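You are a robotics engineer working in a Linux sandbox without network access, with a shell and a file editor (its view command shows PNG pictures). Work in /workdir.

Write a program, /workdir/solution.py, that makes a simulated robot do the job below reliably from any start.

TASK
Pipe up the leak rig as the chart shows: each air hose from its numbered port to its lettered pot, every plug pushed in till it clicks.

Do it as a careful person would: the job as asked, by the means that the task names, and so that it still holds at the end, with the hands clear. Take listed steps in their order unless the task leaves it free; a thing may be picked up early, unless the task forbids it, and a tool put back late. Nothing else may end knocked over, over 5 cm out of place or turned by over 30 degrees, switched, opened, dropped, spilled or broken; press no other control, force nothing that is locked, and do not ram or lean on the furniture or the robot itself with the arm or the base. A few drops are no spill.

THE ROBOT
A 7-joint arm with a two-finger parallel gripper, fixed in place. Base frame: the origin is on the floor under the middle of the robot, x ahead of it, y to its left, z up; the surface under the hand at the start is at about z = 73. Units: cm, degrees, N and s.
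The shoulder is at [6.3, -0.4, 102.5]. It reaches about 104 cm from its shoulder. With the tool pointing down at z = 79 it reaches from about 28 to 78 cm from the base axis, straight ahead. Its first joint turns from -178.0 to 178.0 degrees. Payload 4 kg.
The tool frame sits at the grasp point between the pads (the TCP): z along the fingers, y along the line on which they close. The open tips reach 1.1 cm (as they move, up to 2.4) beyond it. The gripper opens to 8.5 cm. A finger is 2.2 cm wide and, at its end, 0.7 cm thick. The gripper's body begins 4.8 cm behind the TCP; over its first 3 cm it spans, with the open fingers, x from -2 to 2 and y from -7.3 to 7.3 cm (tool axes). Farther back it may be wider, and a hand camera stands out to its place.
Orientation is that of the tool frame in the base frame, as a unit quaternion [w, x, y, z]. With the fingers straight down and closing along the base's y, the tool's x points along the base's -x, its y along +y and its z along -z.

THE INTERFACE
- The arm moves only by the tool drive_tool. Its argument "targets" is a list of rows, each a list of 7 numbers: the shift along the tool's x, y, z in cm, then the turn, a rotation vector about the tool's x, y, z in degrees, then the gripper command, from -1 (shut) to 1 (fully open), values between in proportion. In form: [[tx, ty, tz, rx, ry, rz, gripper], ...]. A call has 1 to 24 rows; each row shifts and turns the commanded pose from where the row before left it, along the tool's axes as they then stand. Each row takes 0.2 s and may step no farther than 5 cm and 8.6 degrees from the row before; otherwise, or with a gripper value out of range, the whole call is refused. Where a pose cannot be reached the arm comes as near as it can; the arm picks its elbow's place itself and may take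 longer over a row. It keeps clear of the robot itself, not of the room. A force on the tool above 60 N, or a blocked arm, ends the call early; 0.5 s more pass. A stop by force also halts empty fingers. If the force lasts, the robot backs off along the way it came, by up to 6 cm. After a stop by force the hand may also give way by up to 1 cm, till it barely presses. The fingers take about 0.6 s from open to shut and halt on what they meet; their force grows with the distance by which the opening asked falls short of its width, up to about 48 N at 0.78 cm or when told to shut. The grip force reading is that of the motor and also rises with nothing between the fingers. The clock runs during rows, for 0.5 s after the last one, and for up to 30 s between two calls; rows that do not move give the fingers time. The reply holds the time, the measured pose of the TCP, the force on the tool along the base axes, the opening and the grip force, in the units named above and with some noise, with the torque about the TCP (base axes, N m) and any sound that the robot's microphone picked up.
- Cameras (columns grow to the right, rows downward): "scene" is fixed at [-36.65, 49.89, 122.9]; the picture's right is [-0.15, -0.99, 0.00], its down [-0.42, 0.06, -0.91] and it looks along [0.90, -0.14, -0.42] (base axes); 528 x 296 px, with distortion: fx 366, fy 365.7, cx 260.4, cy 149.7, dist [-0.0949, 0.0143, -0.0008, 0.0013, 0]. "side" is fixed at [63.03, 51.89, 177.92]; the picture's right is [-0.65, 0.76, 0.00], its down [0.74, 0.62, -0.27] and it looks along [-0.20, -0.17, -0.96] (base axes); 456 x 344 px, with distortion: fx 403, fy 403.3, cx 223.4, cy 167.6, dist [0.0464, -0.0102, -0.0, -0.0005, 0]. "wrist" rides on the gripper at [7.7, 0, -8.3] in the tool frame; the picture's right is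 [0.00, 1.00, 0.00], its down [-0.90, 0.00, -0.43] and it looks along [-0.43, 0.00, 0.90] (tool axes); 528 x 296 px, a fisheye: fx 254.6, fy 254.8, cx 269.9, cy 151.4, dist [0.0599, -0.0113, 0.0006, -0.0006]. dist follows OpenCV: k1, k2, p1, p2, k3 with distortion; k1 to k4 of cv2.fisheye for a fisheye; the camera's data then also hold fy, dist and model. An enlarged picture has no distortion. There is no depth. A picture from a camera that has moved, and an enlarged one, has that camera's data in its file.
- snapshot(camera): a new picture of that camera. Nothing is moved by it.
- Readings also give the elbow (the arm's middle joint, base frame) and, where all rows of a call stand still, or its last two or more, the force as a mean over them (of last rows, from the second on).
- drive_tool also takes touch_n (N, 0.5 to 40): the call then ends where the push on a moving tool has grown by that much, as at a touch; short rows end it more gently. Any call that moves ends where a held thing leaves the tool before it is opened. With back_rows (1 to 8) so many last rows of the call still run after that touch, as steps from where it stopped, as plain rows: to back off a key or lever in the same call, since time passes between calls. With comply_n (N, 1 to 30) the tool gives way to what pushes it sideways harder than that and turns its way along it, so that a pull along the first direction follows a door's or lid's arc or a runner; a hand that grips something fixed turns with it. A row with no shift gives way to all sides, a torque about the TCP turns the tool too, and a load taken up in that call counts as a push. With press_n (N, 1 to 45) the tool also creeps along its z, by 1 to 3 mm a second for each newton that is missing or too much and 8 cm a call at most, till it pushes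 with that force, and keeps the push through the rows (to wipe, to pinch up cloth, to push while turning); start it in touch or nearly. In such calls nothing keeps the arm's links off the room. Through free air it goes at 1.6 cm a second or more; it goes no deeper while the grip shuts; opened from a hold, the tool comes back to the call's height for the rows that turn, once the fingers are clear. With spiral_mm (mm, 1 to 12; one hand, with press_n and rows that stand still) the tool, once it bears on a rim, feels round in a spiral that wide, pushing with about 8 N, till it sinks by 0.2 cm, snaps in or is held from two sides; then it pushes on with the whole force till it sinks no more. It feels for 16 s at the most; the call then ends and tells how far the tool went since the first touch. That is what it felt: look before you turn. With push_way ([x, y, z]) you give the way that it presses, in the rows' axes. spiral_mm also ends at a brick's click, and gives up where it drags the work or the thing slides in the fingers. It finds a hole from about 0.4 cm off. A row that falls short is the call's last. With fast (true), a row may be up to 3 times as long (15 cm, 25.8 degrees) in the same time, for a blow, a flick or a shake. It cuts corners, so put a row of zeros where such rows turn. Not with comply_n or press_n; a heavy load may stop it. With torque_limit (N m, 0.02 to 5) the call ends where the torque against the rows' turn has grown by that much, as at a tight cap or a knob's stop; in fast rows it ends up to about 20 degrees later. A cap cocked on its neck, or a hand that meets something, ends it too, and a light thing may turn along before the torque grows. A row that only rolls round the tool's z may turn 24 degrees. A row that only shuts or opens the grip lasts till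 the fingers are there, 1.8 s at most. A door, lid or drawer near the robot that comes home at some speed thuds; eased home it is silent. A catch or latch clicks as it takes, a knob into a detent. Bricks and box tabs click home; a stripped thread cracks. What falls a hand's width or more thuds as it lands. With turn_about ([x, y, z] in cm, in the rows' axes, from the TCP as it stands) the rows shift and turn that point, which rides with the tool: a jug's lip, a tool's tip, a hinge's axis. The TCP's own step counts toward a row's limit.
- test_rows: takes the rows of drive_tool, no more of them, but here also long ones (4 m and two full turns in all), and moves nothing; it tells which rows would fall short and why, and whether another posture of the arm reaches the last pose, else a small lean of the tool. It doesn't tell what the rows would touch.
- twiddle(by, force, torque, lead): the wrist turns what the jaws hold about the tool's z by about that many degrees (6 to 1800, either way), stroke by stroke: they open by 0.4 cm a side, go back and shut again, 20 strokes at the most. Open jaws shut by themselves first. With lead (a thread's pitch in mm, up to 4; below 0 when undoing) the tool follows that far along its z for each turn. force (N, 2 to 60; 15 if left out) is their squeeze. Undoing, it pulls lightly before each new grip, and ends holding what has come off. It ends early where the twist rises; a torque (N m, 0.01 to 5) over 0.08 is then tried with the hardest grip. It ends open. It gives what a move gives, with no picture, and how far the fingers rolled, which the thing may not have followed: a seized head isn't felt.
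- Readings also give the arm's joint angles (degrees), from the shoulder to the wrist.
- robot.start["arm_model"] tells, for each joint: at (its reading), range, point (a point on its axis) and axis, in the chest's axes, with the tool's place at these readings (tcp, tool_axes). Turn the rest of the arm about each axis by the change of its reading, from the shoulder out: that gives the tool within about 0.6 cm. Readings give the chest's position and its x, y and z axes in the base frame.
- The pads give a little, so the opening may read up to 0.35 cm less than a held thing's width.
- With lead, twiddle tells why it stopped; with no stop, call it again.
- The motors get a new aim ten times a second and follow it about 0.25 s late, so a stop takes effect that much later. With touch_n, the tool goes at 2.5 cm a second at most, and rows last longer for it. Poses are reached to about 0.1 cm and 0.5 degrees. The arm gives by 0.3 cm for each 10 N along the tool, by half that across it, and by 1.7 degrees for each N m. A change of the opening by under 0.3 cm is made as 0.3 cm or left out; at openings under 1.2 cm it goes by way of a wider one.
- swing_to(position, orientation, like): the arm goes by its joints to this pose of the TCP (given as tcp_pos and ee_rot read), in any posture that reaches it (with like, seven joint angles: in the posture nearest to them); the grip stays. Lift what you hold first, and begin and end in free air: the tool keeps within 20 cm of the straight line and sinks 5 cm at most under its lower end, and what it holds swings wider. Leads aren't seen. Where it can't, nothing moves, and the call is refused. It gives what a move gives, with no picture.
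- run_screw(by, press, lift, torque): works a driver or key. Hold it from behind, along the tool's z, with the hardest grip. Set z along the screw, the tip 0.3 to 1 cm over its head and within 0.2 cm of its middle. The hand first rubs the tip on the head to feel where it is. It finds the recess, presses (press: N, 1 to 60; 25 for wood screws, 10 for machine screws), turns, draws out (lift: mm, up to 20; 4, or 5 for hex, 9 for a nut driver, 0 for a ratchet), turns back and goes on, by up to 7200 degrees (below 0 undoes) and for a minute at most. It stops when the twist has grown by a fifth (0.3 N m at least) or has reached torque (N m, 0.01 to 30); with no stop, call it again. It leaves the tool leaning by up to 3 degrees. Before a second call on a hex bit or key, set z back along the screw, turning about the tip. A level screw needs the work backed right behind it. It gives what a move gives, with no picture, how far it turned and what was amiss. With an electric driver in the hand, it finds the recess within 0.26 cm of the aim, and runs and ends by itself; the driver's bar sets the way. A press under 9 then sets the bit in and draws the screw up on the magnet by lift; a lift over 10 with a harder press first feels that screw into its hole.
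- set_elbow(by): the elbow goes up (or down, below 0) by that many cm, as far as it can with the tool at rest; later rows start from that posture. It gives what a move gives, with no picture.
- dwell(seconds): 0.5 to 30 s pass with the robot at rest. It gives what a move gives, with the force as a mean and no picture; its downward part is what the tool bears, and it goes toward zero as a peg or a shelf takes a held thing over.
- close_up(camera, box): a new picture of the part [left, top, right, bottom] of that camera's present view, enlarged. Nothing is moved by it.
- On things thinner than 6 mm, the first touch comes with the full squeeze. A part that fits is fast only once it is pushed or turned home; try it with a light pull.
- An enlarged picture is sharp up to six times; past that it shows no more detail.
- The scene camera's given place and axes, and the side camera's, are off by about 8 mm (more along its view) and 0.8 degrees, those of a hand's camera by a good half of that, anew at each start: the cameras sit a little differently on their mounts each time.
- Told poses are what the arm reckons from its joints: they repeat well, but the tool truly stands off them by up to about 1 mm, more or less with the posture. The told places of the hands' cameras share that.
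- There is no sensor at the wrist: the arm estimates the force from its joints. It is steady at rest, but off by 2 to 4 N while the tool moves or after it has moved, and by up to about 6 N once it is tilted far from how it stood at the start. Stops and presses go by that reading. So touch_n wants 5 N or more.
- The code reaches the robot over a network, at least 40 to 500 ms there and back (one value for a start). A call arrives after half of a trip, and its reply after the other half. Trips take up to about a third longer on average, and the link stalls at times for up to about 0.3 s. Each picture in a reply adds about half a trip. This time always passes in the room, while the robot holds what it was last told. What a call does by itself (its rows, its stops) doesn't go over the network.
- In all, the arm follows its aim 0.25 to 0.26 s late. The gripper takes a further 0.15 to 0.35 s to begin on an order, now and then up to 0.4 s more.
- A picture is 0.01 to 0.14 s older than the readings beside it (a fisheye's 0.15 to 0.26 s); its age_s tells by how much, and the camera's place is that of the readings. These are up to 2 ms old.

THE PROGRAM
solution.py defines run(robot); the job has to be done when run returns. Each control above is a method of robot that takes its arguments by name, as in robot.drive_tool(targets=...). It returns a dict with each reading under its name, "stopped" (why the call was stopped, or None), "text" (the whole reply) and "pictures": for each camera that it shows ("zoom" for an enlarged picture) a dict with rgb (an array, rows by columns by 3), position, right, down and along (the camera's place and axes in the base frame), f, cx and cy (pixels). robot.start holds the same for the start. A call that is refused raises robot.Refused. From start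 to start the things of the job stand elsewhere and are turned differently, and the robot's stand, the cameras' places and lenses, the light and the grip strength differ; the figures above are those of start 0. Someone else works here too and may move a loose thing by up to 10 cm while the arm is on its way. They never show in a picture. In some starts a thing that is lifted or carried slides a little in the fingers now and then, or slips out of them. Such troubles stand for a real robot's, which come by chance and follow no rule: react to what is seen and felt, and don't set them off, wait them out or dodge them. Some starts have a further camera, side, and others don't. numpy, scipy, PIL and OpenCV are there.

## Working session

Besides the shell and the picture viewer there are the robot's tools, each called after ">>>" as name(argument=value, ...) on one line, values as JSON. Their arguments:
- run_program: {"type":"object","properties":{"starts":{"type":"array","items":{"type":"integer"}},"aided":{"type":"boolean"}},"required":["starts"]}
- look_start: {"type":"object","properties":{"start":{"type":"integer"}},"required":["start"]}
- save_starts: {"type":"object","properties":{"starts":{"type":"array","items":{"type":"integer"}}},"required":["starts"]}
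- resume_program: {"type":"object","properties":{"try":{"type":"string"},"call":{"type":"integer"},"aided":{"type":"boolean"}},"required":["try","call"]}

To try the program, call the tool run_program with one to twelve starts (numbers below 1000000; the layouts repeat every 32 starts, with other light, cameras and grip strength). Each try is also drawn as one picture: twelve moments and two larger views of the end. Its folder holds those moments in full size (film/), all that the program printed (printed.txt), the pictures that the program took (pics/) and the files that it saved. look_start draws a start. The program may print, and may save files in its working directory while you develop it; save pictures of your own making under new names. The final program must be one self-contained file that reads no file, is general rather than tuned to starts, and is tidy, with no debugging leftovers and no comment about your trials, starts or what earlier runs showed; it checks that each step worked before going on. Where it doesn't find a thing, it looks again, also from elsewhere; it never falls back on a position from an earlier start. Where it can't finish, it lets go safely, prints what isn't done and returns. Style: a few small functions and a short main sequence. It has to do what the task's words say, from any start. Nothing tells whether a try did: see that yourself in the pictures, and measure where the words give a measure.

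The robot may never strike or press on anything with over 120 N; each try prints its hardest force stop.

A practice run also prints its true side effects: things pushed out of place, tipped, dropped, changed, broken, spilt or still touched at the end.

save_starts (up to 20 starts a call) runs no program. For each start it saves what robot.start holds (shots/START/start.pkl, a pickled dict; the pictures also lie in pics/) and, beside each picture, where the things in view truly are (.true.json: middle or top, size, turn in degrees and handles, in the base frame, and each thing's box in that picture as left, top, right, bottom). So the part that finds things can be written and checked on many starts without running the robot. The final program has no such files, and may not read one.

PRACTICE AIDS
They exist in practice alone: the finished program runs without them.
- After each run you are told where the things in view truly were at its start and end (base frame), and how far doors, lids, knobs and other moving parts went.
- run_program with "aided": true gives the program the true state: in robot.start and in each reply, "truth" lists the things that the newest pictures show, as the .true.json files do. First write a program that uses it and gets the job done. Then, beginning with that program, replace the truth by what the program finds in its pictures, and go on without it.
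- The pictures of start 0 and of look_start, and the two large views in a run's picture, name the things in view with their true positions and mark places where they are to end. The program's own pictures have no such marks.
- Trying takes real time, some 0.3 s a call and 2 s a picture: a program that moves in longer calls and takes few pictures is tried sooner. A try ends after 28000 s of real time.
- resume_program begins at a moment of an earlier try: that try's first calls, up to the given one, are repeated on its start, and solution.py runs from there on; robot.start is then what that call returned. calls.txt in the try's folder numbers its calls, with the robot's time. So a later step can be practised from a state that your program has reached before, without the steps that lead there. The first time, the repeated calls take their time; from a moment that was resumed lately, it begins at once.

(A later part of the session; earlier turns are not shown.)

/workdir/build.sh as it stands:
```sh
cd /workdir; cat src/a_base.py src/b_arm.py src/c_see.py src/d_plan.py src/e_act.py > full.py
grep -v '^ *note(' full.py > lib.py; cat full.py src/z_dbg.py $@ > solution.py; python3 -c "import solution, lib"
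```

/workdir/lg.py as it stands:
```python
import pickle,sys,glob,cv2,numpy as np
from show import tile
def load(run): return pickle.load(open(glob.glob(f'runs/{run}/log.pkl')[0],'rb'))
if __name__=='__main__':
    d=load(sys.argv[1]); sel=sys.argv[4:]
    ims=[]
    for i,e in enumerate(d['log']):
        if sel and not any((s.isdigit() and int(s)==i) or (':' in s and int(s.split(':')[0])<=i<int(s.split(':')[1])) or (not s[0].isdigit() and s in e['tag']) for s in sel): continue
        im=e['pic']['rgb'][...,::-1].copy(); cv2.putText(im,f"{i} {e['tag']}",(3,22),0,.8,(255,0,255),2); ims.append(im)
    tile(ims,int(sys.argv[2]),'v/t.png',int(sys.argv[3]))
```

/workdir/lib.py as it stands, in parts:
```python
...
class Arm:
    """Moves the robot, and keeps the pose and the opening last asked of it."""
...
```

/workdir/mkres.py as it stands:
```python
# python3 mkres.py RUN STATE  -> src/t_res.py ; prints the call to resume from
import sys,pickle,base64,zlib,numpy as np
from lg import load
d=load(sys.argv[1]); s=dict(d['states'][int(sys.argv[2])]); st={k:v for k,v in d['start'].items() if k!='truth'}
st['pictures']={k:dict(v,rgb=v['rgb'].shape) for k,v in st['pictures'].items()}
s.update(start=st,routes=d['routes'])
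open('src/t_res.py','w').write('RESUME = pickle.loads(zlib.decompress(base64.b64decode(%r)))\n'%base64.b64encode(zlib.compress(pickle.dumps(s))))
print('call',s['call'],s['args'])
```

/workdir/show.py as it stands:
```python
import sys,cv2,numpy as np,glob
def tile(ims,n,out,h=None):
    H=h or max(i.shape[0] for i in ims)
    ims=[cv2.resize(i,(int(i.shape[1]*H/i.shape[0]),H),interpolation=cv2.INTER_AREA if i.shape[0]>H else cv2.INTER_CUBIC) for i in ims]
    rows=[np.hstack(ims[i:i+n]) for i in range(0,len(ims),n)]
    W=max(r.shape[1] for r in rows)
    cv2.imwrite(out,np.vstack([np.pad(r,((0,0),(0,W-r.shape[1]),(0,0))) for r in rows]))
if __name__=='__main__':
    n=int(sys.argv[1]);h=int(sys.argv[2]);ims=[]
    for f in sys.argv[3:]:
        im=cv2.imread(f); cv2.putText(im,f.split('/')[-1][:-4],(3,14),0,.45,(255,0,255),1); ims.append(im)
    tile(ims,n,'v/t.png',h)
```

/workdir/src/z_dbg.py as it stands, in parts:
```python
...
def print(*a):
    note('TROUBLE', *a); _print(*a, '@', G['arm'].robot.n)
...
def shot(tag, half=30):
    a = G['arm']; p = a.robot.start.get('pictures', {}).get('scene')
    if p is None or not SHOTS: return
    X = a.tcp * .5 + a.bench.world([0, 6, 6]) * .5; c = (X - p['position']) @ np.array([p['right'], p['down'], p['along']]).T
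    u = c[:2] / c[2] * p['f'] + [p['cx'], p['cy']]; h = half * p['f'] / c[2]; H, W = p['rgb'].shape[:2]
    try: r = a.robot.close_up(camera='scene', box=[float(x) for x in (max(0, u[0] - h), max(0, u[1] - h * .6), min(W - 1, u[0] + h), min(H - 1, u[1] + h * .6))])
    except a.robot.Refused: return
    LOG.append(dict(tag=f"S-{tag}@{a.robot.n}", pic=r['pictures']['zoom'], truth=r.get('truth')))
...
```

```bash
cd /workdir && grep -v '^    -\?[0-9]' runs/018_start0/dbg.txt | sed 's/array(//g; s/\])/]/g' | cut -c1-230
```

```text
rig [ 42.42  36.7   73.08 -44.79   0.05   0.24  -0.05  -0.07  -0.39   0.03] 67 0.005152559253466861 0.023251961446509692
== state 0 call 67 t=154 real=100
yellow D [([20.43,  2.16,  0.78], [-0.97, -0.22,  0.  ], 1.0), ([21.42, -2.1 ,  0.75], [-0.97, -0.22, -0.  ], 1.0)] (50, 3.4, 0.0, 3.5, [  3.,  76., -15.,  41., -11.,  94., 140.])
  last look [-0.    0.02 -0.  ] 0.012 1.0
  short -0.04 None [-0.9 -1.3 -0.6]
  hold [-0.04 -0.05  0.08] [-0. -0.  0.] 1.0 [-0.03  0.03  0.01]
  lean [-1.    0.09  0.  ] far end [26.29  4.51  0.75] [61.24 71.78  0.02 36.75 45.46 93.28 62.28]
  hold [-0.11 -0.05  0.02] [ 0.01 -0.01 -0.01] 1.0 [ 0.17  0.05 -0.01]
   heard snap @ 126
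== state 1 call 131 t=267 real=205
yellow 2 [([23.31, 10.44,  0.96], [ 0.77, -0.59, -0.22], 1.0)] (42, 2.6, -0.23, 3.2, [  41.,   76.,    0.,   37.,   35.,   82., -140.])
  last look [-0.06  0.   -0.03] 0.012 1.0
  short 0.0 None [ 1.6  1.4 -1.1]
  hold [-1.02  0.1  -0.73] [-0.03 -0.03  0.03] 1.0 [-0.06 -0.11 -0.01]
TROUBLE yellow hose, socket 2: socket 2 can't be reached with this hold
== state 2 call 165 t=333 real=274
yellow 2 [([16.48, 20.13,  2.12], [ 0.43, -0.01, -0.9 ], 1.0)] (35, 3.4, -0.16, 1.6, [ 27.,  67.,  -0.,  45., -12.,  58., -87.])
  last look [-0.06  0.1  -0.02] 0.045 1.0
  short -0.03 None [-2.1  0.3 -2.7]
TROUBLE yellow hose, socket 2: the fingers closed to 0.0 cm, which is not the plug alone
== state 3 call 190 t=380 real=328
yellow 2 [([15.72, 16.3 ,  2.44], [ 0.89,  0.01, -0.46], 0.94)] (50, 2.6, 0.11, 3.7, [ 38.,  75.,   0.,  26.,  13.,  83., -80.])
  last look [-0.    0.06  0.13] 0.075 1.0
  short -0.02 None [ 0.4  1.9 -0.4]
TROUBLE yellow hose, socket 2: the fingers closed to 0.08 cm, which is not the plug alone
   !! out of reach [38.4, 75.6, 5.2, 2.2, 7.1, 105.5, -80.5]
== state 4 call 218 t=437 real=401
yellow 2 [([18.4 , 16.21,  1.09], [ 0.93, -0.08, -0.37], 1.0)] (50, 3.4, -0.11, 6.4, [  38.,   65.,   -0.,   52.,   22.,   58., -103.])
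  last look [ 0.01  0.02 -0.03] 0.005 1.0
  short -0.02 None [-0.1  2.4 -0.6]
  hold [0.17 0.07 0.35] [ 0.04 -0.05 -0.05] 0.93 [-0.02 -0.14  0.01]
  lean [-1.    0.09  0.  ] far end [ 6.   13.    6.05] [76.43 64.56  0.03 61.47 40.61 92.41 40.66]
  hold [-0.09 -0.06 -0.07] [ 0.01 -0.02 -0.02] 0.99 [0.03 0.08 0.09]
   heard snap @ 312
== state 5 call 331 t=616 real=585
black 5 [([-22.52,  13.36,   0.65], [1.  , 0.  , 0.01], 0.93), ([-22.53,  17.76,   0.67], [1.  , 0.  , 0.01], 0.92)] None
  fetch (-90, 2.6, 0.0, 1.5, [65., 70., -0., 40.,  0., 70., 71.])
  last look [-0.02  0.03 -0.04] 0.021 1.0
  short -0.01 None [ 0.6  1.  -0.2]
  lay at [33.    9.    0.75] [0.71 0.7  0.  ] 1.435770241041801 [  8.13  69.88 -32.01  38.36  30.66  77.14 152.14]
== state 6 call 373 t=694 real=664
black 5 [([32.71,  8.73,  0.75], [ 0.51,  0.85, -0.07], 0.9)] (35, 3.4, -0.01, 1.5, [ 18.,  57.,  -0., 108.,  -5., -36.,   1.])
  last look [0.01 0.01 0.  ] 0.001 1.0
  short 0.01 None [-0.1  1.1 -1.7]
  hold [-0.04  0.08  0.  ] [ 0.04 -0.   -0.03] 0.98 [-0.03 -0.09  0.03]
  lean [ 0.42 -0.91  0.  ] far end [31.09 10.93  0.75] [ 13.12  36.36   0.04 117.28 -84.12  30.97 -46.33]
  hold [0.02 0.05 0.01] [ 0.02 -0.   -0.01] 0.97 [-0.01 -0.08  0.01]
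   heard snap @ 428
== state 7 call 433 t=789 real=769
black C [([20.95, 11.62,  0.76], [ 0.97,  0.23, -0.08], 0.86)] (50, 3.4, -0.0, 3.0, [ 52.,  61.,  17.,  75.,  31.,  40., -99.])
  last look [-0.01 -0.04 -0.01] 0.002 0.91
  short 0.0 None [ 1.1  2.1 -1.5]
  hold [-0.02  0.09  0.03] [ 0.  0. -0.] 0.98 [ 0.03 -0.12  0.03]
  lean [-0.91 -0.42  0.  ] far end [12.    0.    4.05] [68.53 56.27  0.01 74.57 58.77 64.5  56.94]
  hold [-0.07 -0.05 -0.01] [-0.01  0.01  0.01] 1.0 [ 0.09  0.   -0.06]
   heard snap @ 486
== state 8 call 503 t=909 real=883
red 1 [([-20.51,   0.54,   0.72], [ 0.98, -0.2 , -0.  ], 0.97), ([-21.41,  -3.76,   0.7 ], [ 0.98, -0.2 , -0.  ], 0.97)] (42, 3.4, 0.0, 3.1, [  90.,   80.,   15.,   37.,   15.,  101., -140.])
  last look [-0.06  0.04  0.03] 0.027 1.0
  short 0.01 None [ 2.   4.3 -0.2]
  hold [-0.03  0.09  0.01] [-0.  0.  0.] 0.96 [ 0.02 -0.11 -0.05]
  lean [ 1.   -0.09  0.  ] far end [-29.4   13.46   0.75] [ 45.75  48.09  20.19  94.25 -62.99  68.49 -40.3 ]
  hold [-0.09  0.29 -0.04] [ 0.08  0.06 -0.08] 0.43 [ 0.05 -0.24 -0.06]
   heard snap @ 585
== state 9 call 590 t=1049 real=1065
red B [([-25.17,  13.6 ,   0.97], [-0.23,  0.94, -0.24], 0.96)] (35, 3.4, -0.01, 1.2, [ 58.,  57., -18.,  98., -46., -23.,  47.])
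  last look [-0.05  0.02  0.06] 0.009 0.99
  short 0.04 None [-0.2 -1.5 -3.2]
  hold [-0.05  0.05  0.07] [ 0.03  0.   -0.02] 1.0 [ 0.08 -0.11  0.03]
  lean [-1.   -0.08  0.  ] far end [-12.    -0.     4.05] [67.46 65.24  0.01 42.42 35.16 86.   65.68]
  hold [-0.01 -0.08  0.05] [ 0.06  0.02 -0.05] 0.86 [ 0.06  0.12 -0.04]
   heard snap @ 647
== state 10 call 664 t=1175 real=1184
green A [([-23.81,   5.57,   0.73], [ 1.  ,  0.08, -0.  ], 0.95), ([-24.27,   9.89,   0.74], [ 0.99,  0.11, -0.  ], 0.93)] (50, 3.4, -0.0, 3.7, [  87.,   81.,   15.,   28.,   18.,   94., -124.])
  last look [-0.04  0.04  0.01] 0.007 0.99
  short -0.03 None [ 0.6  1.3 -0.2]
  hold [-0.02  0.12  0.04] [-0.  0.  0.] 0.83 [ 0.   -0.13 -0.02]
  lean [ 0.08 -1.    0.  ] far end [-33.27   7.39   0.75] [  43.8    43.84  -22.13  114.33  -33.48  -32.71 -145.46]
   !! refused swing_to it found no way there; nothing moved
TROUBLE green hose, socket A: the arm can't swing there: it found no way there; nothing moved
== state 11 call 711 t=1262 real=1266
green A [([-23.47,   5.1 ,   1.17], [ 0.86,  0.29, -0.42], 0.95), ([-23.91,   9.35,   0.74], [ 0.97,  0.24, -0.  ], 0.94)] (35, 3.4, -0.0, 0.6, [  82.,   65.,    0.,   58.,   31.,   70., -122.])
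  last look [-0.05  0.03  0.02] 0.004 0.99
  short 0.05 None [-0.6  2.2 -0.5]
  hold [-0.02  0.15  0.04] [ 0.07 -0.   -0.06] 0.84 [ 0.03 -0.15  0.01]
  lean [1.   0.08 0.  ] far end [-33.82  10.21   0.75] [ 37.09  64.24   0.02  47.31 -39.74  81.69 -66.39]
  hold [-0.05  0.13  0.03] [ 0.01  0.   -0.01] 0.3 [ 0.06 -0.14  0.01]
   heard snap @ 768
== state 12 call 773 t=1361 real=1397
green 3 [([-30.  ,  16.5 ,   0.76], [-0.77,  0.64, -0.04], 0.93)] (35, 3.4, -0.01, 1.5, [ 56.,  63.,  -0.,  89.,  64., -35., -33.])
  last look [-0.06  0.03  0.03] 0.016 0.9
  short -0.06 None [ 0.3 -2.5 -2.8]
  hold [-0.06 -0.    0.07] [ 0.02 -0.   -0.01] 0.88 [0.07 0.03 0.02]
  lean [ 0.57 -0.82  0.  ] far end [-12.    13.     6.05] [ 45.58  35.92  25.46 121.05  88.89 -42.33 133.67]
  hold [-0.01  0.13  0.03] [ 0.02 -0.   -0.01] 0.39 [ 0.07 -0.09 -0.09]
   heard snap @ 825
== state 13 call 845 t=1493 real=1512
blue E [([24.06, 19.87,  0.68], [-0.95, -0.3 , -0.01], 0.99), ([25.42, 15.68,  0.69], [-0.95, -0.31, -0.  ], 0.98)] None
  fetch (-105, 3.4, -0.0, 1.2, [ 30.,  67.,  -0.,  48.,  15.,  57., -64.])
  last look [-0.02  0.02 -0.02] 0.007 1.0
  short -0.02 None [-0.9  1.5 -0.4]
  lay at [33.    6.    0.75] [1.   0.08 0.  ] 1.3329268696707255 [  9.93  73.49   0.01  25.41 -11.46  90.89 130.86]
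   !! out of reach [9.4, 77.0, 0.8, 2.3, -12.7, 110.1, 127.4]
== state 14 call 886 t=1567 real=1589
blue E [([31.07, -0.88,  0.72], [ 0.97, -0.23,  0.  ], 0.99), ([32.88,  5.94,  0.76], [ 1.  , -0.03, -0.03], 0.98)] (35, 3.4, 0.0, 2.0, [  39.,   68.,    0.,   73.,   68.,   60., -133.])
  last look [-0.02  0.03  0.02] 0.002 1.0
  short 0.02 None [ 0.5  3.6 -1.8]
  hold [-0.06  0.12  0.  ] [ 0.02 -0.01 -0.01] 0.96 [-0.04 -0.09 -0.11]
  lean [-1.   -0.08  0.  ] far end [33.27 18.61  0.75] [52.25 57.66  0.01 59.43 39.22 69.78 71.44]
  hold [-0.03 -0.07 -0.09] [ 0.11 -0.02 -0.1 ] 0.92 [ 0.02  0.09 -0.04]
   !! drive_tool stopped in row 3: the arm was blocked (hand on something outside); the commanded pose is now the measured one @ 953
   heard snap @ 971
== state 15 call 976 t=1719 real=1806
blue 4 [([29.84, 12.91,  0.76], [ 0.82,  0.57, -0.01], 0.99)] (35, 3.4, -0.01, 1.6, [ 36.,  62.,   0.,  94., -65., -40.,  27.])
  last look [-0.05  0.   -0.  ] 0.006 1.0
  short 0.01 None [ 0.7  2.8 -2. ]
  hold [-0.05  0.11  0.07] [ 0.02  0.   -0.01] 0.88 [ 0.01 -0.09 -0.01]
  lean [ 0.42 -0.91  0.  ] far end [12.   13.    6.05] [ 21.91  33.99   0.05 121.69 -93.67  26.23 -43.96]
   !! refused swing_to it found no way there; nothing moved
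TROUBLE blue hose, socket 4: the arm can't swing there: it found no way there; nothing moved
== state 16 call 1019 t=1802 real=1904
blue 4 [([35.15,  9.23,  1.04], [ 0.79, -0.49, -0.37], 0.97)] (42, 3.4, -0.11, 1.9, [  32.,   74.,   16.,   37.,   13.,   72., -111.])
  last look [-0.03  0.07 -0.02] 0.009 1.0
  short -0.03 None [ 1.   3.  -1.2]
  hold [-0.05  0.11 -0.03] [ 0.03  0.   -0.03] 1.0 [-0.07 -0.16 -0.07]
  lean [ 0.57 -0.82  0.  ] far end [12.   13.    6.05] [ 14.85  39.31   0.05 119.67 -91.64  39.48 -30.82]
  hold [-0.06  0.1  -0.1 ] [ 0.01 -0.   -0.01] 1.0 [ 0.04 -0.12  0.13]
   heard snap @ 1071
```

```bash
cd /workdir && grep -v '^    -\?[0-9]' runs/018_start5/dbg.txt | sed 's/array(//g; s/\])/]/g' | cut -c1-230
```

```text
rig [ 38.77  40.42  73.05 -45.16  -0.42   0.16   0.27   0.    -0.36   0.23] 68 0.007643911431041783 0.03431951752737411
== state 0 call 67 t=143 real=95
yellow D [([22.67, -3.04,  0.75], [-1.  , -0.08, -0.  ], 1.0), ([22.29,  1.33,  0.76], [-1.  , -0.08,  0.  ], 1.0)] (35, 3.4, 0.0, 2.4, [ -1.,  80., -15.,  45., -23.,  96., 138.])
  last look [-0.03  0.01  0.05] 0.008 1.0
  short -0.04 None [ 1.2 -0.9 -1.7]
  hold [-0.03 -0.02  0.07] [ 0.01 -0.   -0.01] 1.0 [-0.05  0.04 -0.21]
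  lean [-1.    0.08  0.  ] far end [26.35  4.64  0.75] [60.9  67.07  0.01 37.65 33.1  89.73 64.63]
  hold [-0.05 -0.03 -0.2 ] [ 0.01 -0.01 -0.01] 0.88 [-0.01  0.05  0.01]
   heard snap @ 151
== state 1 call 156 t=279 real=236
yellow 2 [([25.81, 11.13,  1.16], [ 0.78, -0.51, -0.37], 1.0)] (35, 3.4, -0.22, 2.4, [  43.,   74.,    0.,   40.,   34.,   80., -140.])
  last look [-0.19  0.75 -0.27] 0.032 1.0
TROUBLE yellow hose, socket 2: the plug is no longer where it was seen
== state 2 call 181 t=328 real=272
yellow 2 [([25.12, 10.76,  1.03], [ 0.8 , -0.54, -0.27], 1.0)] (35, 2.6, -0.23, 3.1, [  45.,   78.,    0.,   33.,   37.,   87., -141.])
  last look [ 0.01  0.18 -0.02] 0.043 1.0
  short 0.49 None [ 0.  -1.1  6.7]
TROUBLE yellow hose, socket 2: the fingers met something before they were round the plug
== state 3 call 205 t=371 real=314
yellow 2 [([17.76, 13.04,  1.15], [ 0.68, -0.62, -0.38], 1.0)] None
  fetch (90, 3.4, 0.01, 2.6, [ 24.,  59.,  -0.,  70., -29.,  47., -93.])
  last look [0.   0.02 0.04] 0.025 1.0
  short 0.19 None [ 0.4 -0.7  2.1]
  lay at [25.08  2.05  0.75] [ 0.87 -0.5   0.  ] 0.0 [ 25.01  49.72  -0.01  77.11  -0.04  53.16 -99.99]
== state 4 call 243 t=432 real=371
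yellow 2 [([17.2 ,  9.94,  1.42], [ 0.53, -0.68, -0.51], 1.0)] None
  fetch (-60, 2.6, -0.34, 5.4, [ 28.,  78.,   0.,  21., -11.,  98.,  67.])
   !! swing_to the held thing left the tool; the commanded pose is now the measured one @ 258
TROUBLE yellow hose, socket 2: a swing was stopped: the held thing left the tool; the commanded pose is now the measured one
   !! out of reach [35.2, 81.2, 2.2, 9.2, 4.6, 117.6, 5.1]
== state 5 call 263 t=468 real=394
yellow 2 [([17.16,  9.96,  1.39], [ 0.53, -0.67, -0.52], 1.0)] None
  fetch (-60, 2.6, -0.34, 4.3, [ 28.,  78.,   0.,  23., -11.,  97.,  67.])
   !! swing_to the force on the tool passed its limit at 60 N (the readings are from after the stop); the commanded pose is now the measured one @ 278
TROUBLE yellow hose, socket 2: a swing was stopped: the force on the tool passed its limit at 60 N (the readings are from after the stop); the commanded pose is now the measured one
   !! out of reach [26.7, 87.7, -133.6, 1.9, 117.5, 116.2, 57.4]
== state 6 call 283 t=509 real=428
yellow 2 [([17.49,  9.38,  1.22], [ 0.57, -0.69, -0.45], 1.0)] None
  fetch (-105, 2.0, -0.36, 5.0, [ 12.,  70.,   0.,  60., -48.,  73., 100.])
  last look [ 0.05  0.03 -0.07] 0.024 1.0
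  short -0.06 None [ 1.4 -0.2 -0.9]
  lay at [25.08  2.05  0.75] [ 0.87 -0.5   0.  ] 0.0 [ 16.57  49.64  -0.    79.64 -19.35  51.91 100.59]
TROUBLE gave up
```

View /workdir/runs/018_start0/film.png

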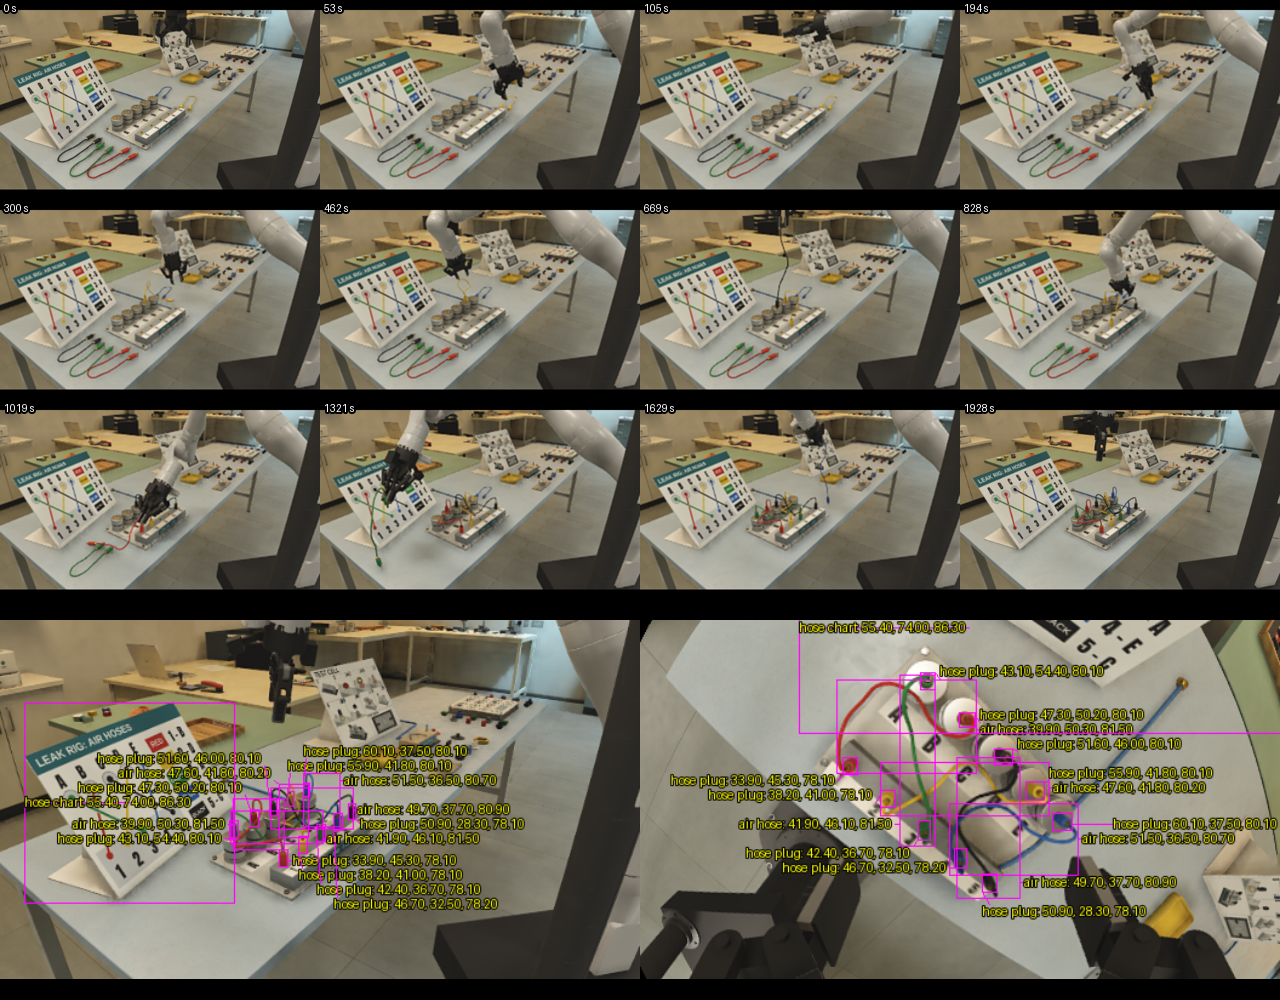

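```bash
cd /workdir && python3 - <<'E'
from dev import *
d=load('018_start5'); print([ (i,e['tag'],e['q'].round() if 'q' in e and i>44 else '') for i,e in enumerate(d['log']) if i>20])
E
sed -n '250,285p' runs/018_start5/calls.txt | tr '\n' ';'; python3 lg.py 018_start5 7 280 25:53
```

```text
[(21, 'S-hang_and_trail@108', ''), (22, 'look_at_hold@110', ''), (23, 'S-let_go@156', ''), (24, 'scan@161', ''), (25, 'scan@165', ''), (26, 'scan@168', ''), (27, 'pick@176', ''), (28, 'S-let_go@181', ''), (29, 'scan@185', ''), (30, 'scan@189', ''), (31, 'scan@192', ''), (32, 'pick@198', ''), (33, 'S-let_go@205', ''), (34, 'scan@209', ''), (35, 'scan@213', ''), (36, 'scan@216', ''), (37, 'pick@222', ''), (38, 'S-arch_over@237', ''), (39, 'S-let_go@243', ''), (40, 'scan@247', ''), (41, 'scan@251', ''), (42, 'scan@254', ''), (43, 'S-let_go@263', ''), (44, 'scan@269', ''), (45, 'scan@273', array([  0.,  57., -19.,  59., -26.,  73.,  82.])), (46, 'scan@276', array([ 28.,  57., -17.,  41.,   7.,  86.,  82.])), (47, 'S-let_go@283', ''), (48, 'scan@288', array([  5.,  54., -62.,  73.,  47.,  75., 146.])), (49, 'scan@292', array([  0.,  57., -20.,  59., -25.,  72.,  82.])), (50, 'scan@295', array([ 28.,  57., -17.,  41.,   7.,  87.,  82.])), (51, 'pick@300', array([ 12.,  68.,   1.,  56., -48.,  78.,  96.])), (52, 'S-arch_over@315', ''), (53, 'S-let_go@321', '')]
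250 446.4 s dwell;251 446.6 s close_up;252 450.0 s swing_to;253 451.4 s dwell;254 451.5 s close_up;255 454.2 s drive_tool;256 457.6 s swing_to;257 461.0 s swing_to;258 461.8 s swing_to;259 462.6 s drive_tool;260 463.8 s drive_tool;261 466.2 s drive_tool;262 467.6 s drive_tool;263 467.8 s close_up;264 469.9 s drive_tool;265 473.4 s swing_to;266 476.7 s swing_to;267 480.0 s swing_to;268 481.3 s dwell;269 481.5 s close_up;270 484.3 s swing_to;271 486.9 s swing_to;272 488.2 s dwell;273 488.4 s close_up;274 491.1 s swing_to;275 492.4 s dwell;276 492.5 s close_up;277 495.9 s drive_tool;278 498.1 s swing_to;279 499.3 s drive_tool;280 500.6 s drive_tool;281 508.2 s drive_tool;282 509.1 s drive_tool;283 509.2 s close_up;284 511.1 s drive_tool;285 514.4 s swing_to;
```

View /workdir/v/t.png

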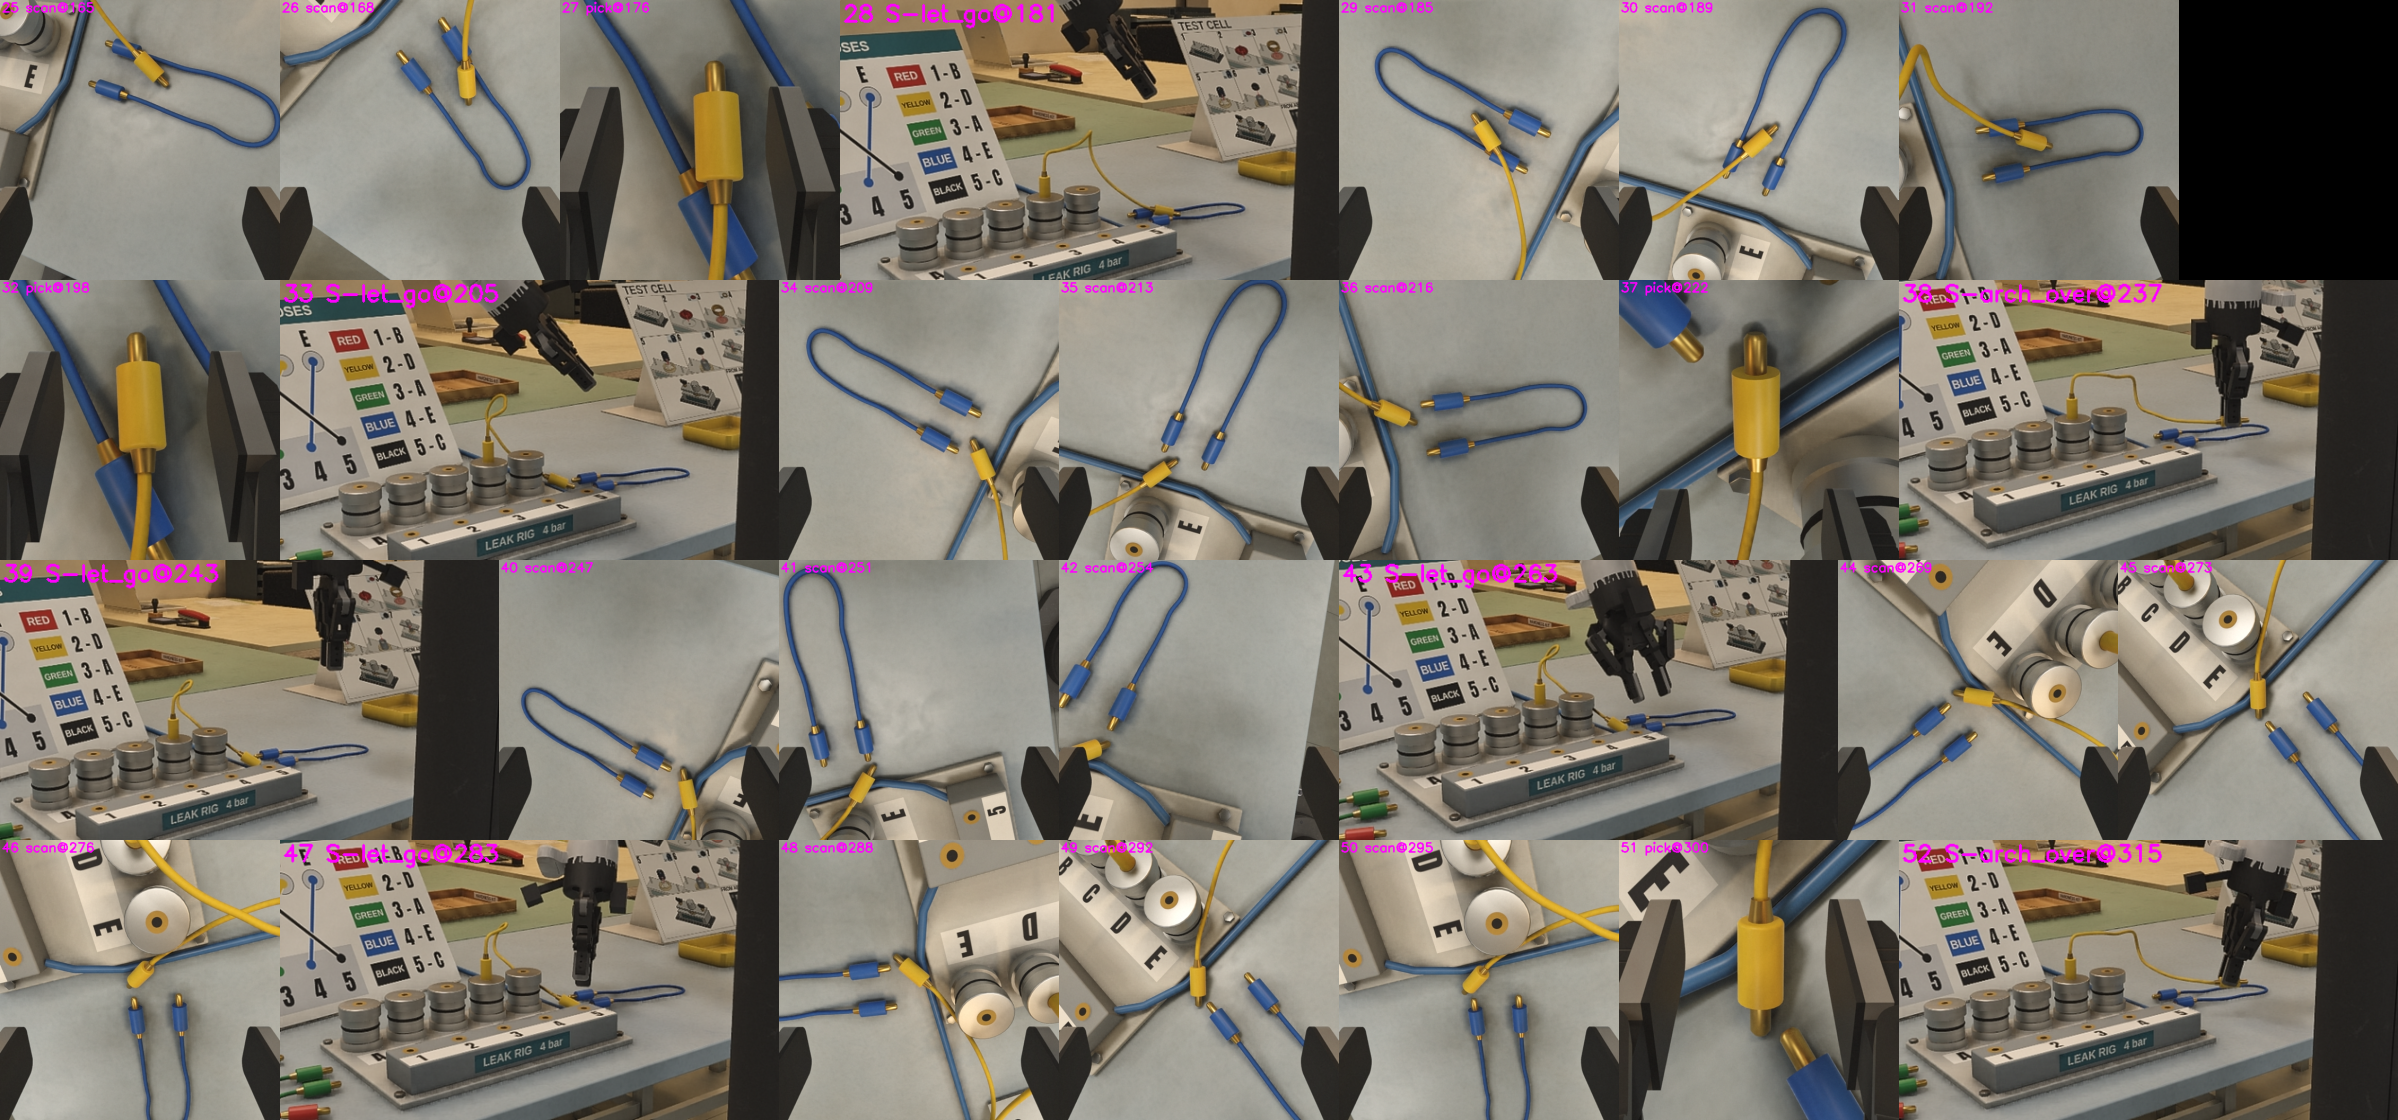

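```bash
cd /workdir && python3 - <<'E'
from dev import *
d=load('018_start0'); print(' '.join(f"{i}:{e['tag']}" for i,e in enumerate(d['log']) if i>18 and not e['tag'].startswith('scan')))
E
```

```text
19:pick@87 20:look_at_hold@93 21:S-hang_and_trail@108 22:look_at_hold@110 23:S-let_go@131 27:pick@151 28:look_at_hold@157 29:S-let_go@165 33:pick@182 34:S-let_go@190 38:pick@210 39:S-let_go@218 43:pick@236 44:look_at_hold@242 45:S-arch_over@253 46:look_at_hold@255 47:S-let_go@317 54:pick@348 55:S-hang_and_trail@367 56:S-let_go@373 60:pick@390 61:look_at_hold@396 62:S-hang_and_trail@411 63:look_at_hold@413 64:S-let_go@433 68:pick@452 69:look_at_hold@458 70:S-arch_over@469 71:look_at_hold@471 72:S-let_go@491 79:pick@522 80:look_at_hold@528 81:S-hang_and_trail@543 82:look_at_hold@545 83:S-let_go@590 87:pick@608 88:look_at_hold@614 89:S-arch_over@625 90:look_at_hold@627 91:S-let_go@652 98:pick@683 99:look_at_hold@689 100:S-hang_and_trail@696 101:S-let_go@711 105:pick@728 106:look_at_hold@734 107:S-hang_and_trail@749 108:look_at_hold@751 109:S-let_go@773 113:pick@791 114:look_at_hold@797 115:S-arch_over@808 116:look_at_hold@810 117:S-let_go@830 124:pick@861 125:S-hang_and_trail@880 126:S-let_go@886 130:pick@906 131:look_at_hold@912 132:S-hang_and_trail@927 133:look_at_hold@929 134:S-let_go@976 138:pick@994 139:look_at_hold@1000 140:S-arch_over@1006 141:S-let_go@1019 145:pick@1037 146:look_at_hold@1043 147:S-arch_over@1054 148:look_at_hold@1056 149:S-let_go@1076
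```

```bash
cd /workdir && python3 lg.py 018_start0 6 270 23 27 28 29 33 34 38 39 56 64 83 109 126 134 141 149 82 108 116 133 21 62 81 107
```

```text
(no output)
```

View /workdir/v/t.png

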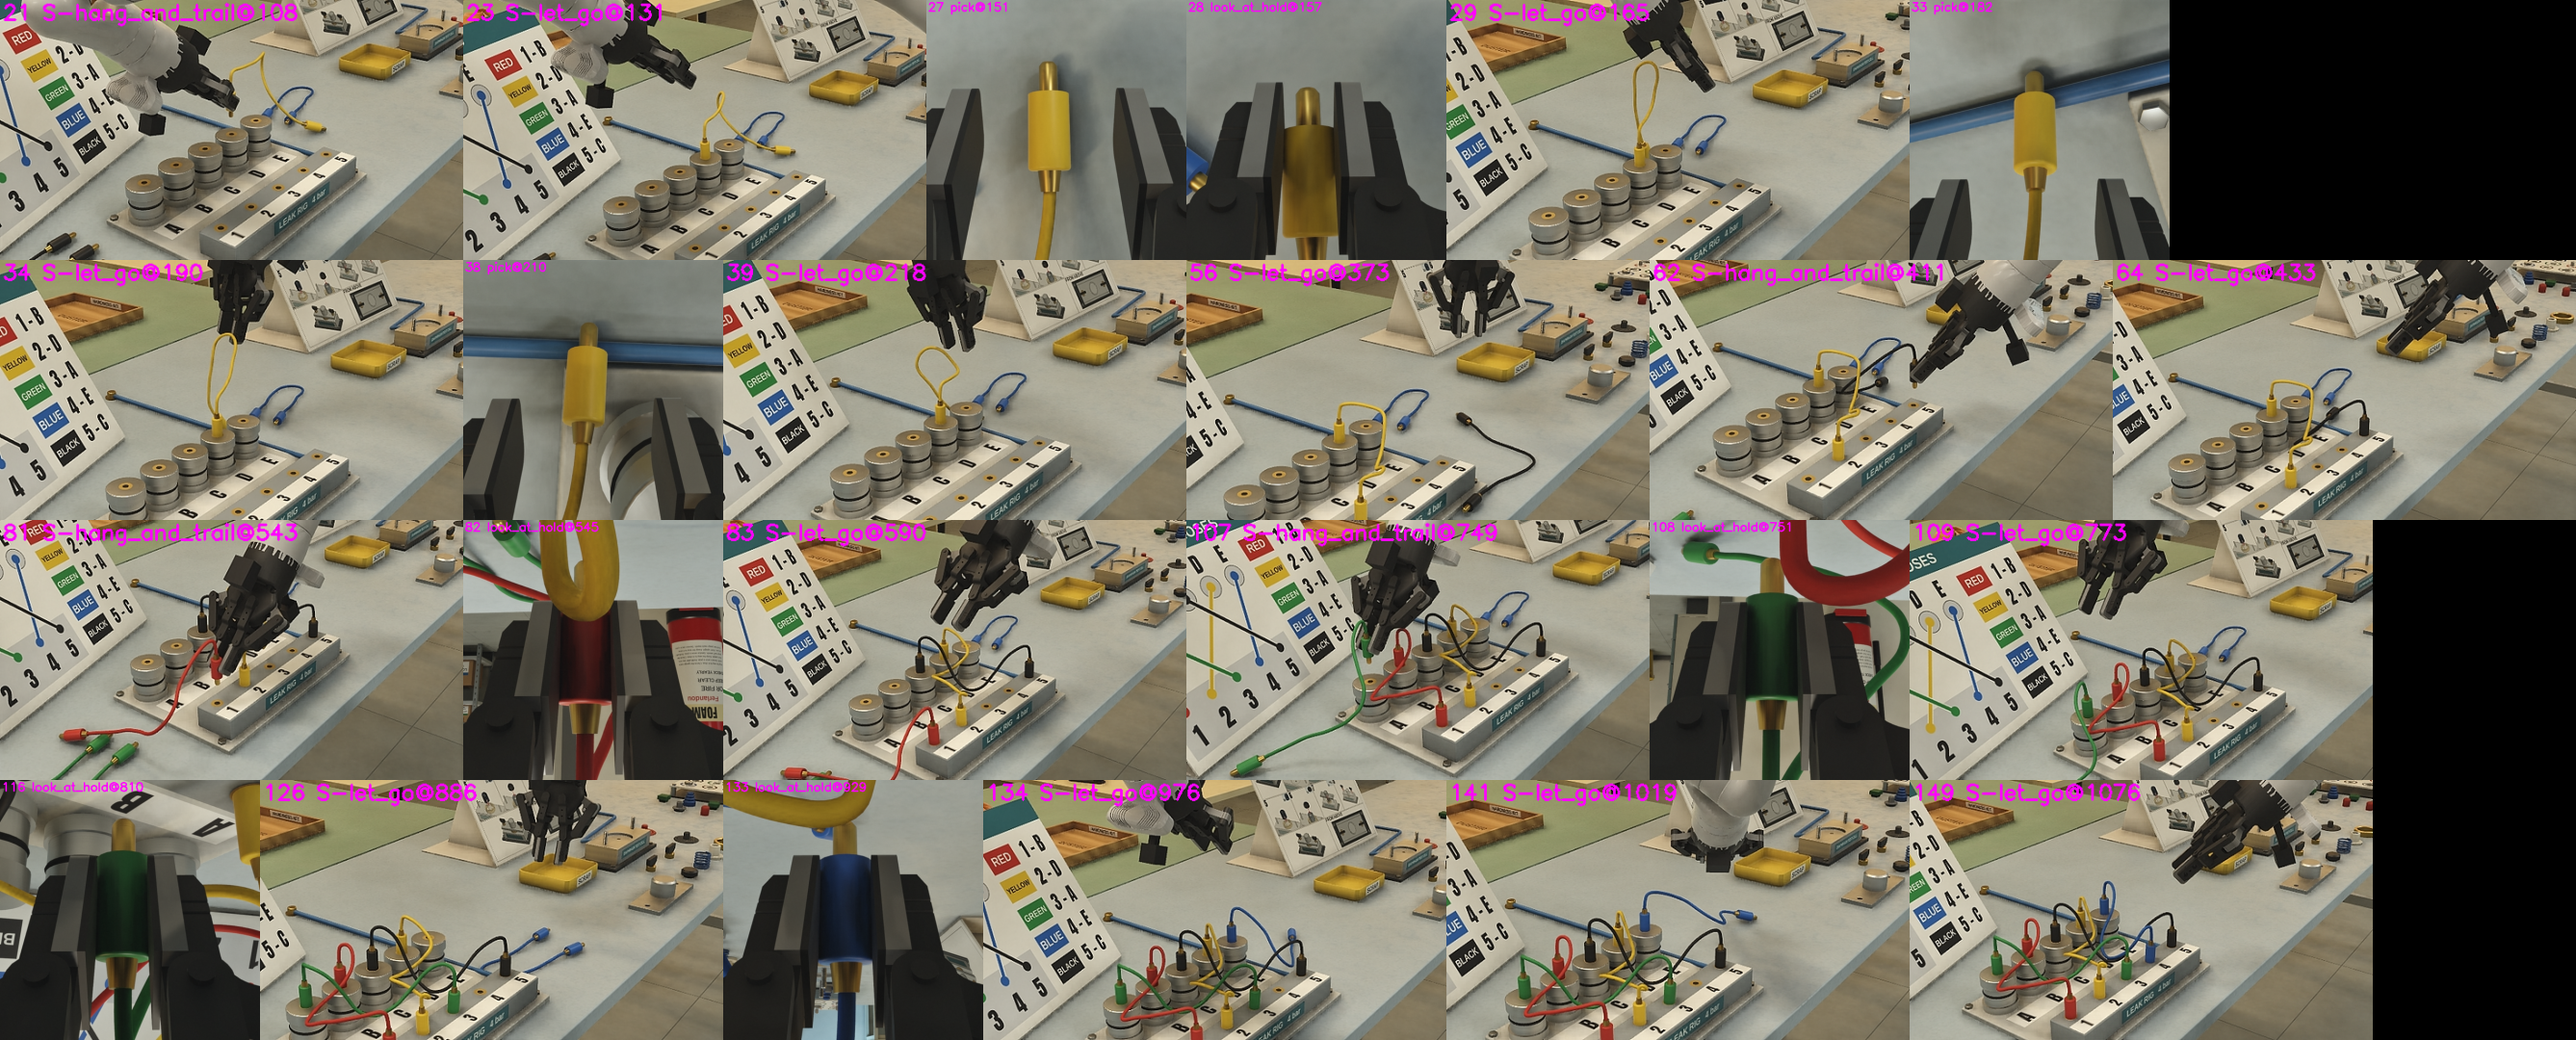

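```bash
cd /workdir && python3 mkres.py 018_start0 0 && cat > src/t_film.py <<'E'
_swing = Arm.swing
def swing(s, q):
    _swing(s, q)
    if s.trail: shot('sw', 38)
Arm.swing = swing
_seat = seat
def seat(*a):
    raise SystemError
E
sh build.sh src/t_res.py src/t_film.py
```

```text
call 67 ('yellow', 'D', None)
```

>>> resume_program(try="018_start0", call=67, aided=true)

```text
start 0: the program ran to its end; ended at 237 s after 55 calls; force stops 0; side effects: lr yellow hose a is still touched; picture: runs/019_start0/film.png
truly, at the start (base frame, cm): air hose middle [21.2, 58.3, 73.3]; hose plug middle [24.6, 49.2, 73.7], turned 48.0 degrees; hose plug middle [28.2, 51.6, 73.7], turned 57.0 degrees; air hose middle [65.4, 17.0, 73.3]; hose plug middle [56.2, 20.2, 73.7], turned -134.0 degrees; hose plug middle [58.5, 23.9, 73.7], turned 91.0 degrees; air hose middle [23.5, 65.1, 73.3]; hose plug middle [29.4, 57.5, 73.7], turned 83.0 degrees; hose plug middle [32.2, 60.9, 73.7], turned -158.0 degrees; air hose middle [81.0, 27.7, 73.3]; hose plug middle [71.6, 30.0, 73.7], turned -169.0 degrees; hose plug middle [73.6, 33.9, 73.7], turned 75.0 degrees; air hose middle [30.7, 70.4, 73.3]; hose plug middle [35.8, 62.2, 73.7], turned 83.0 degrees; hose plug middle [38.9, 65.3, 73.7], turned 162.0 degrees
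truly, at the end (base frame, cm): air hose middle [21.2, 58.3, 73.3]; hose plug middle [24.6, 49.2, 73.7], turned 48.0 degrees; hose plug middle [28.2, 51.6, 73.7], turned 57.0 degrees; air hose middle [59.1, 32.4, 82.5]; hose plug middle [55.8, 41.7, 84.2], turned -49.0 degrees; hose plug middle [67.7, 22.7, 74.1], turned 115.0 degrees; air hose middle [23.5, 65.1, 73.3]; hose plug middle [29.4, 57.5, 73.7], turned 83.0 degrees; hose plug middle [32.2, 60.9, 73.7], turned -158.0 degrees; air hose middle [81.0, 27.7, 73.3]; hose plug middle [71.6, 30.0, 73.7], turned -169.0 degrees; hose plug middle [73.6, 33.9, 73.7], turned 75.0 degrees; air hose middle [30.7, 70.4, 73.3]; hose plug middle [35.8, 62.2, 73.7], turned 83.0 degrees; hose plug middle [38.9, 65.3, 73.7], turned 162.0 degrees; hose chart middle [55.4, 74.0, 86.3], turned -29.0 degrees
Traceback (most recent call last):
  File "solution.py", line 1228, in run
    try: _run(spy)
         ~~~~^^^^^
  File "solution.py", line 1158, in run
    connect(arm, bench, colour, sockets)
    ~~~~~~~^^^^^^^^^^^^^^^^^^^^^^^^^^^^^
  File "solution.py", line 1135, in connect
    plug_in(arm, bench, colour, socket, anchor)
    ~~~~~~~^^^^^^^^^^^^^^^^^^^^^^^^^^^^^^^^^^^^
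  File "solution.py", line 1209, in g
    try: return f(*a, **k)
                ~^^^^^^^^^
  File "solution.py", line 1126, in plug_in
    seat(arm, bench, colour, hold, socket, lean)
    ~~~~^^^^^^^^^^^^^^^^^^^^^^^^^^^^^^^^^^^^^^^^
  File "solution.py", line 1240, in seat
    raise SystemError
SystemError
seated  goes 1 real 168
```

```bash
cd /workdir && python3 lg.py 019_start0 5 260 S-sw
```

```text
(no output)
```

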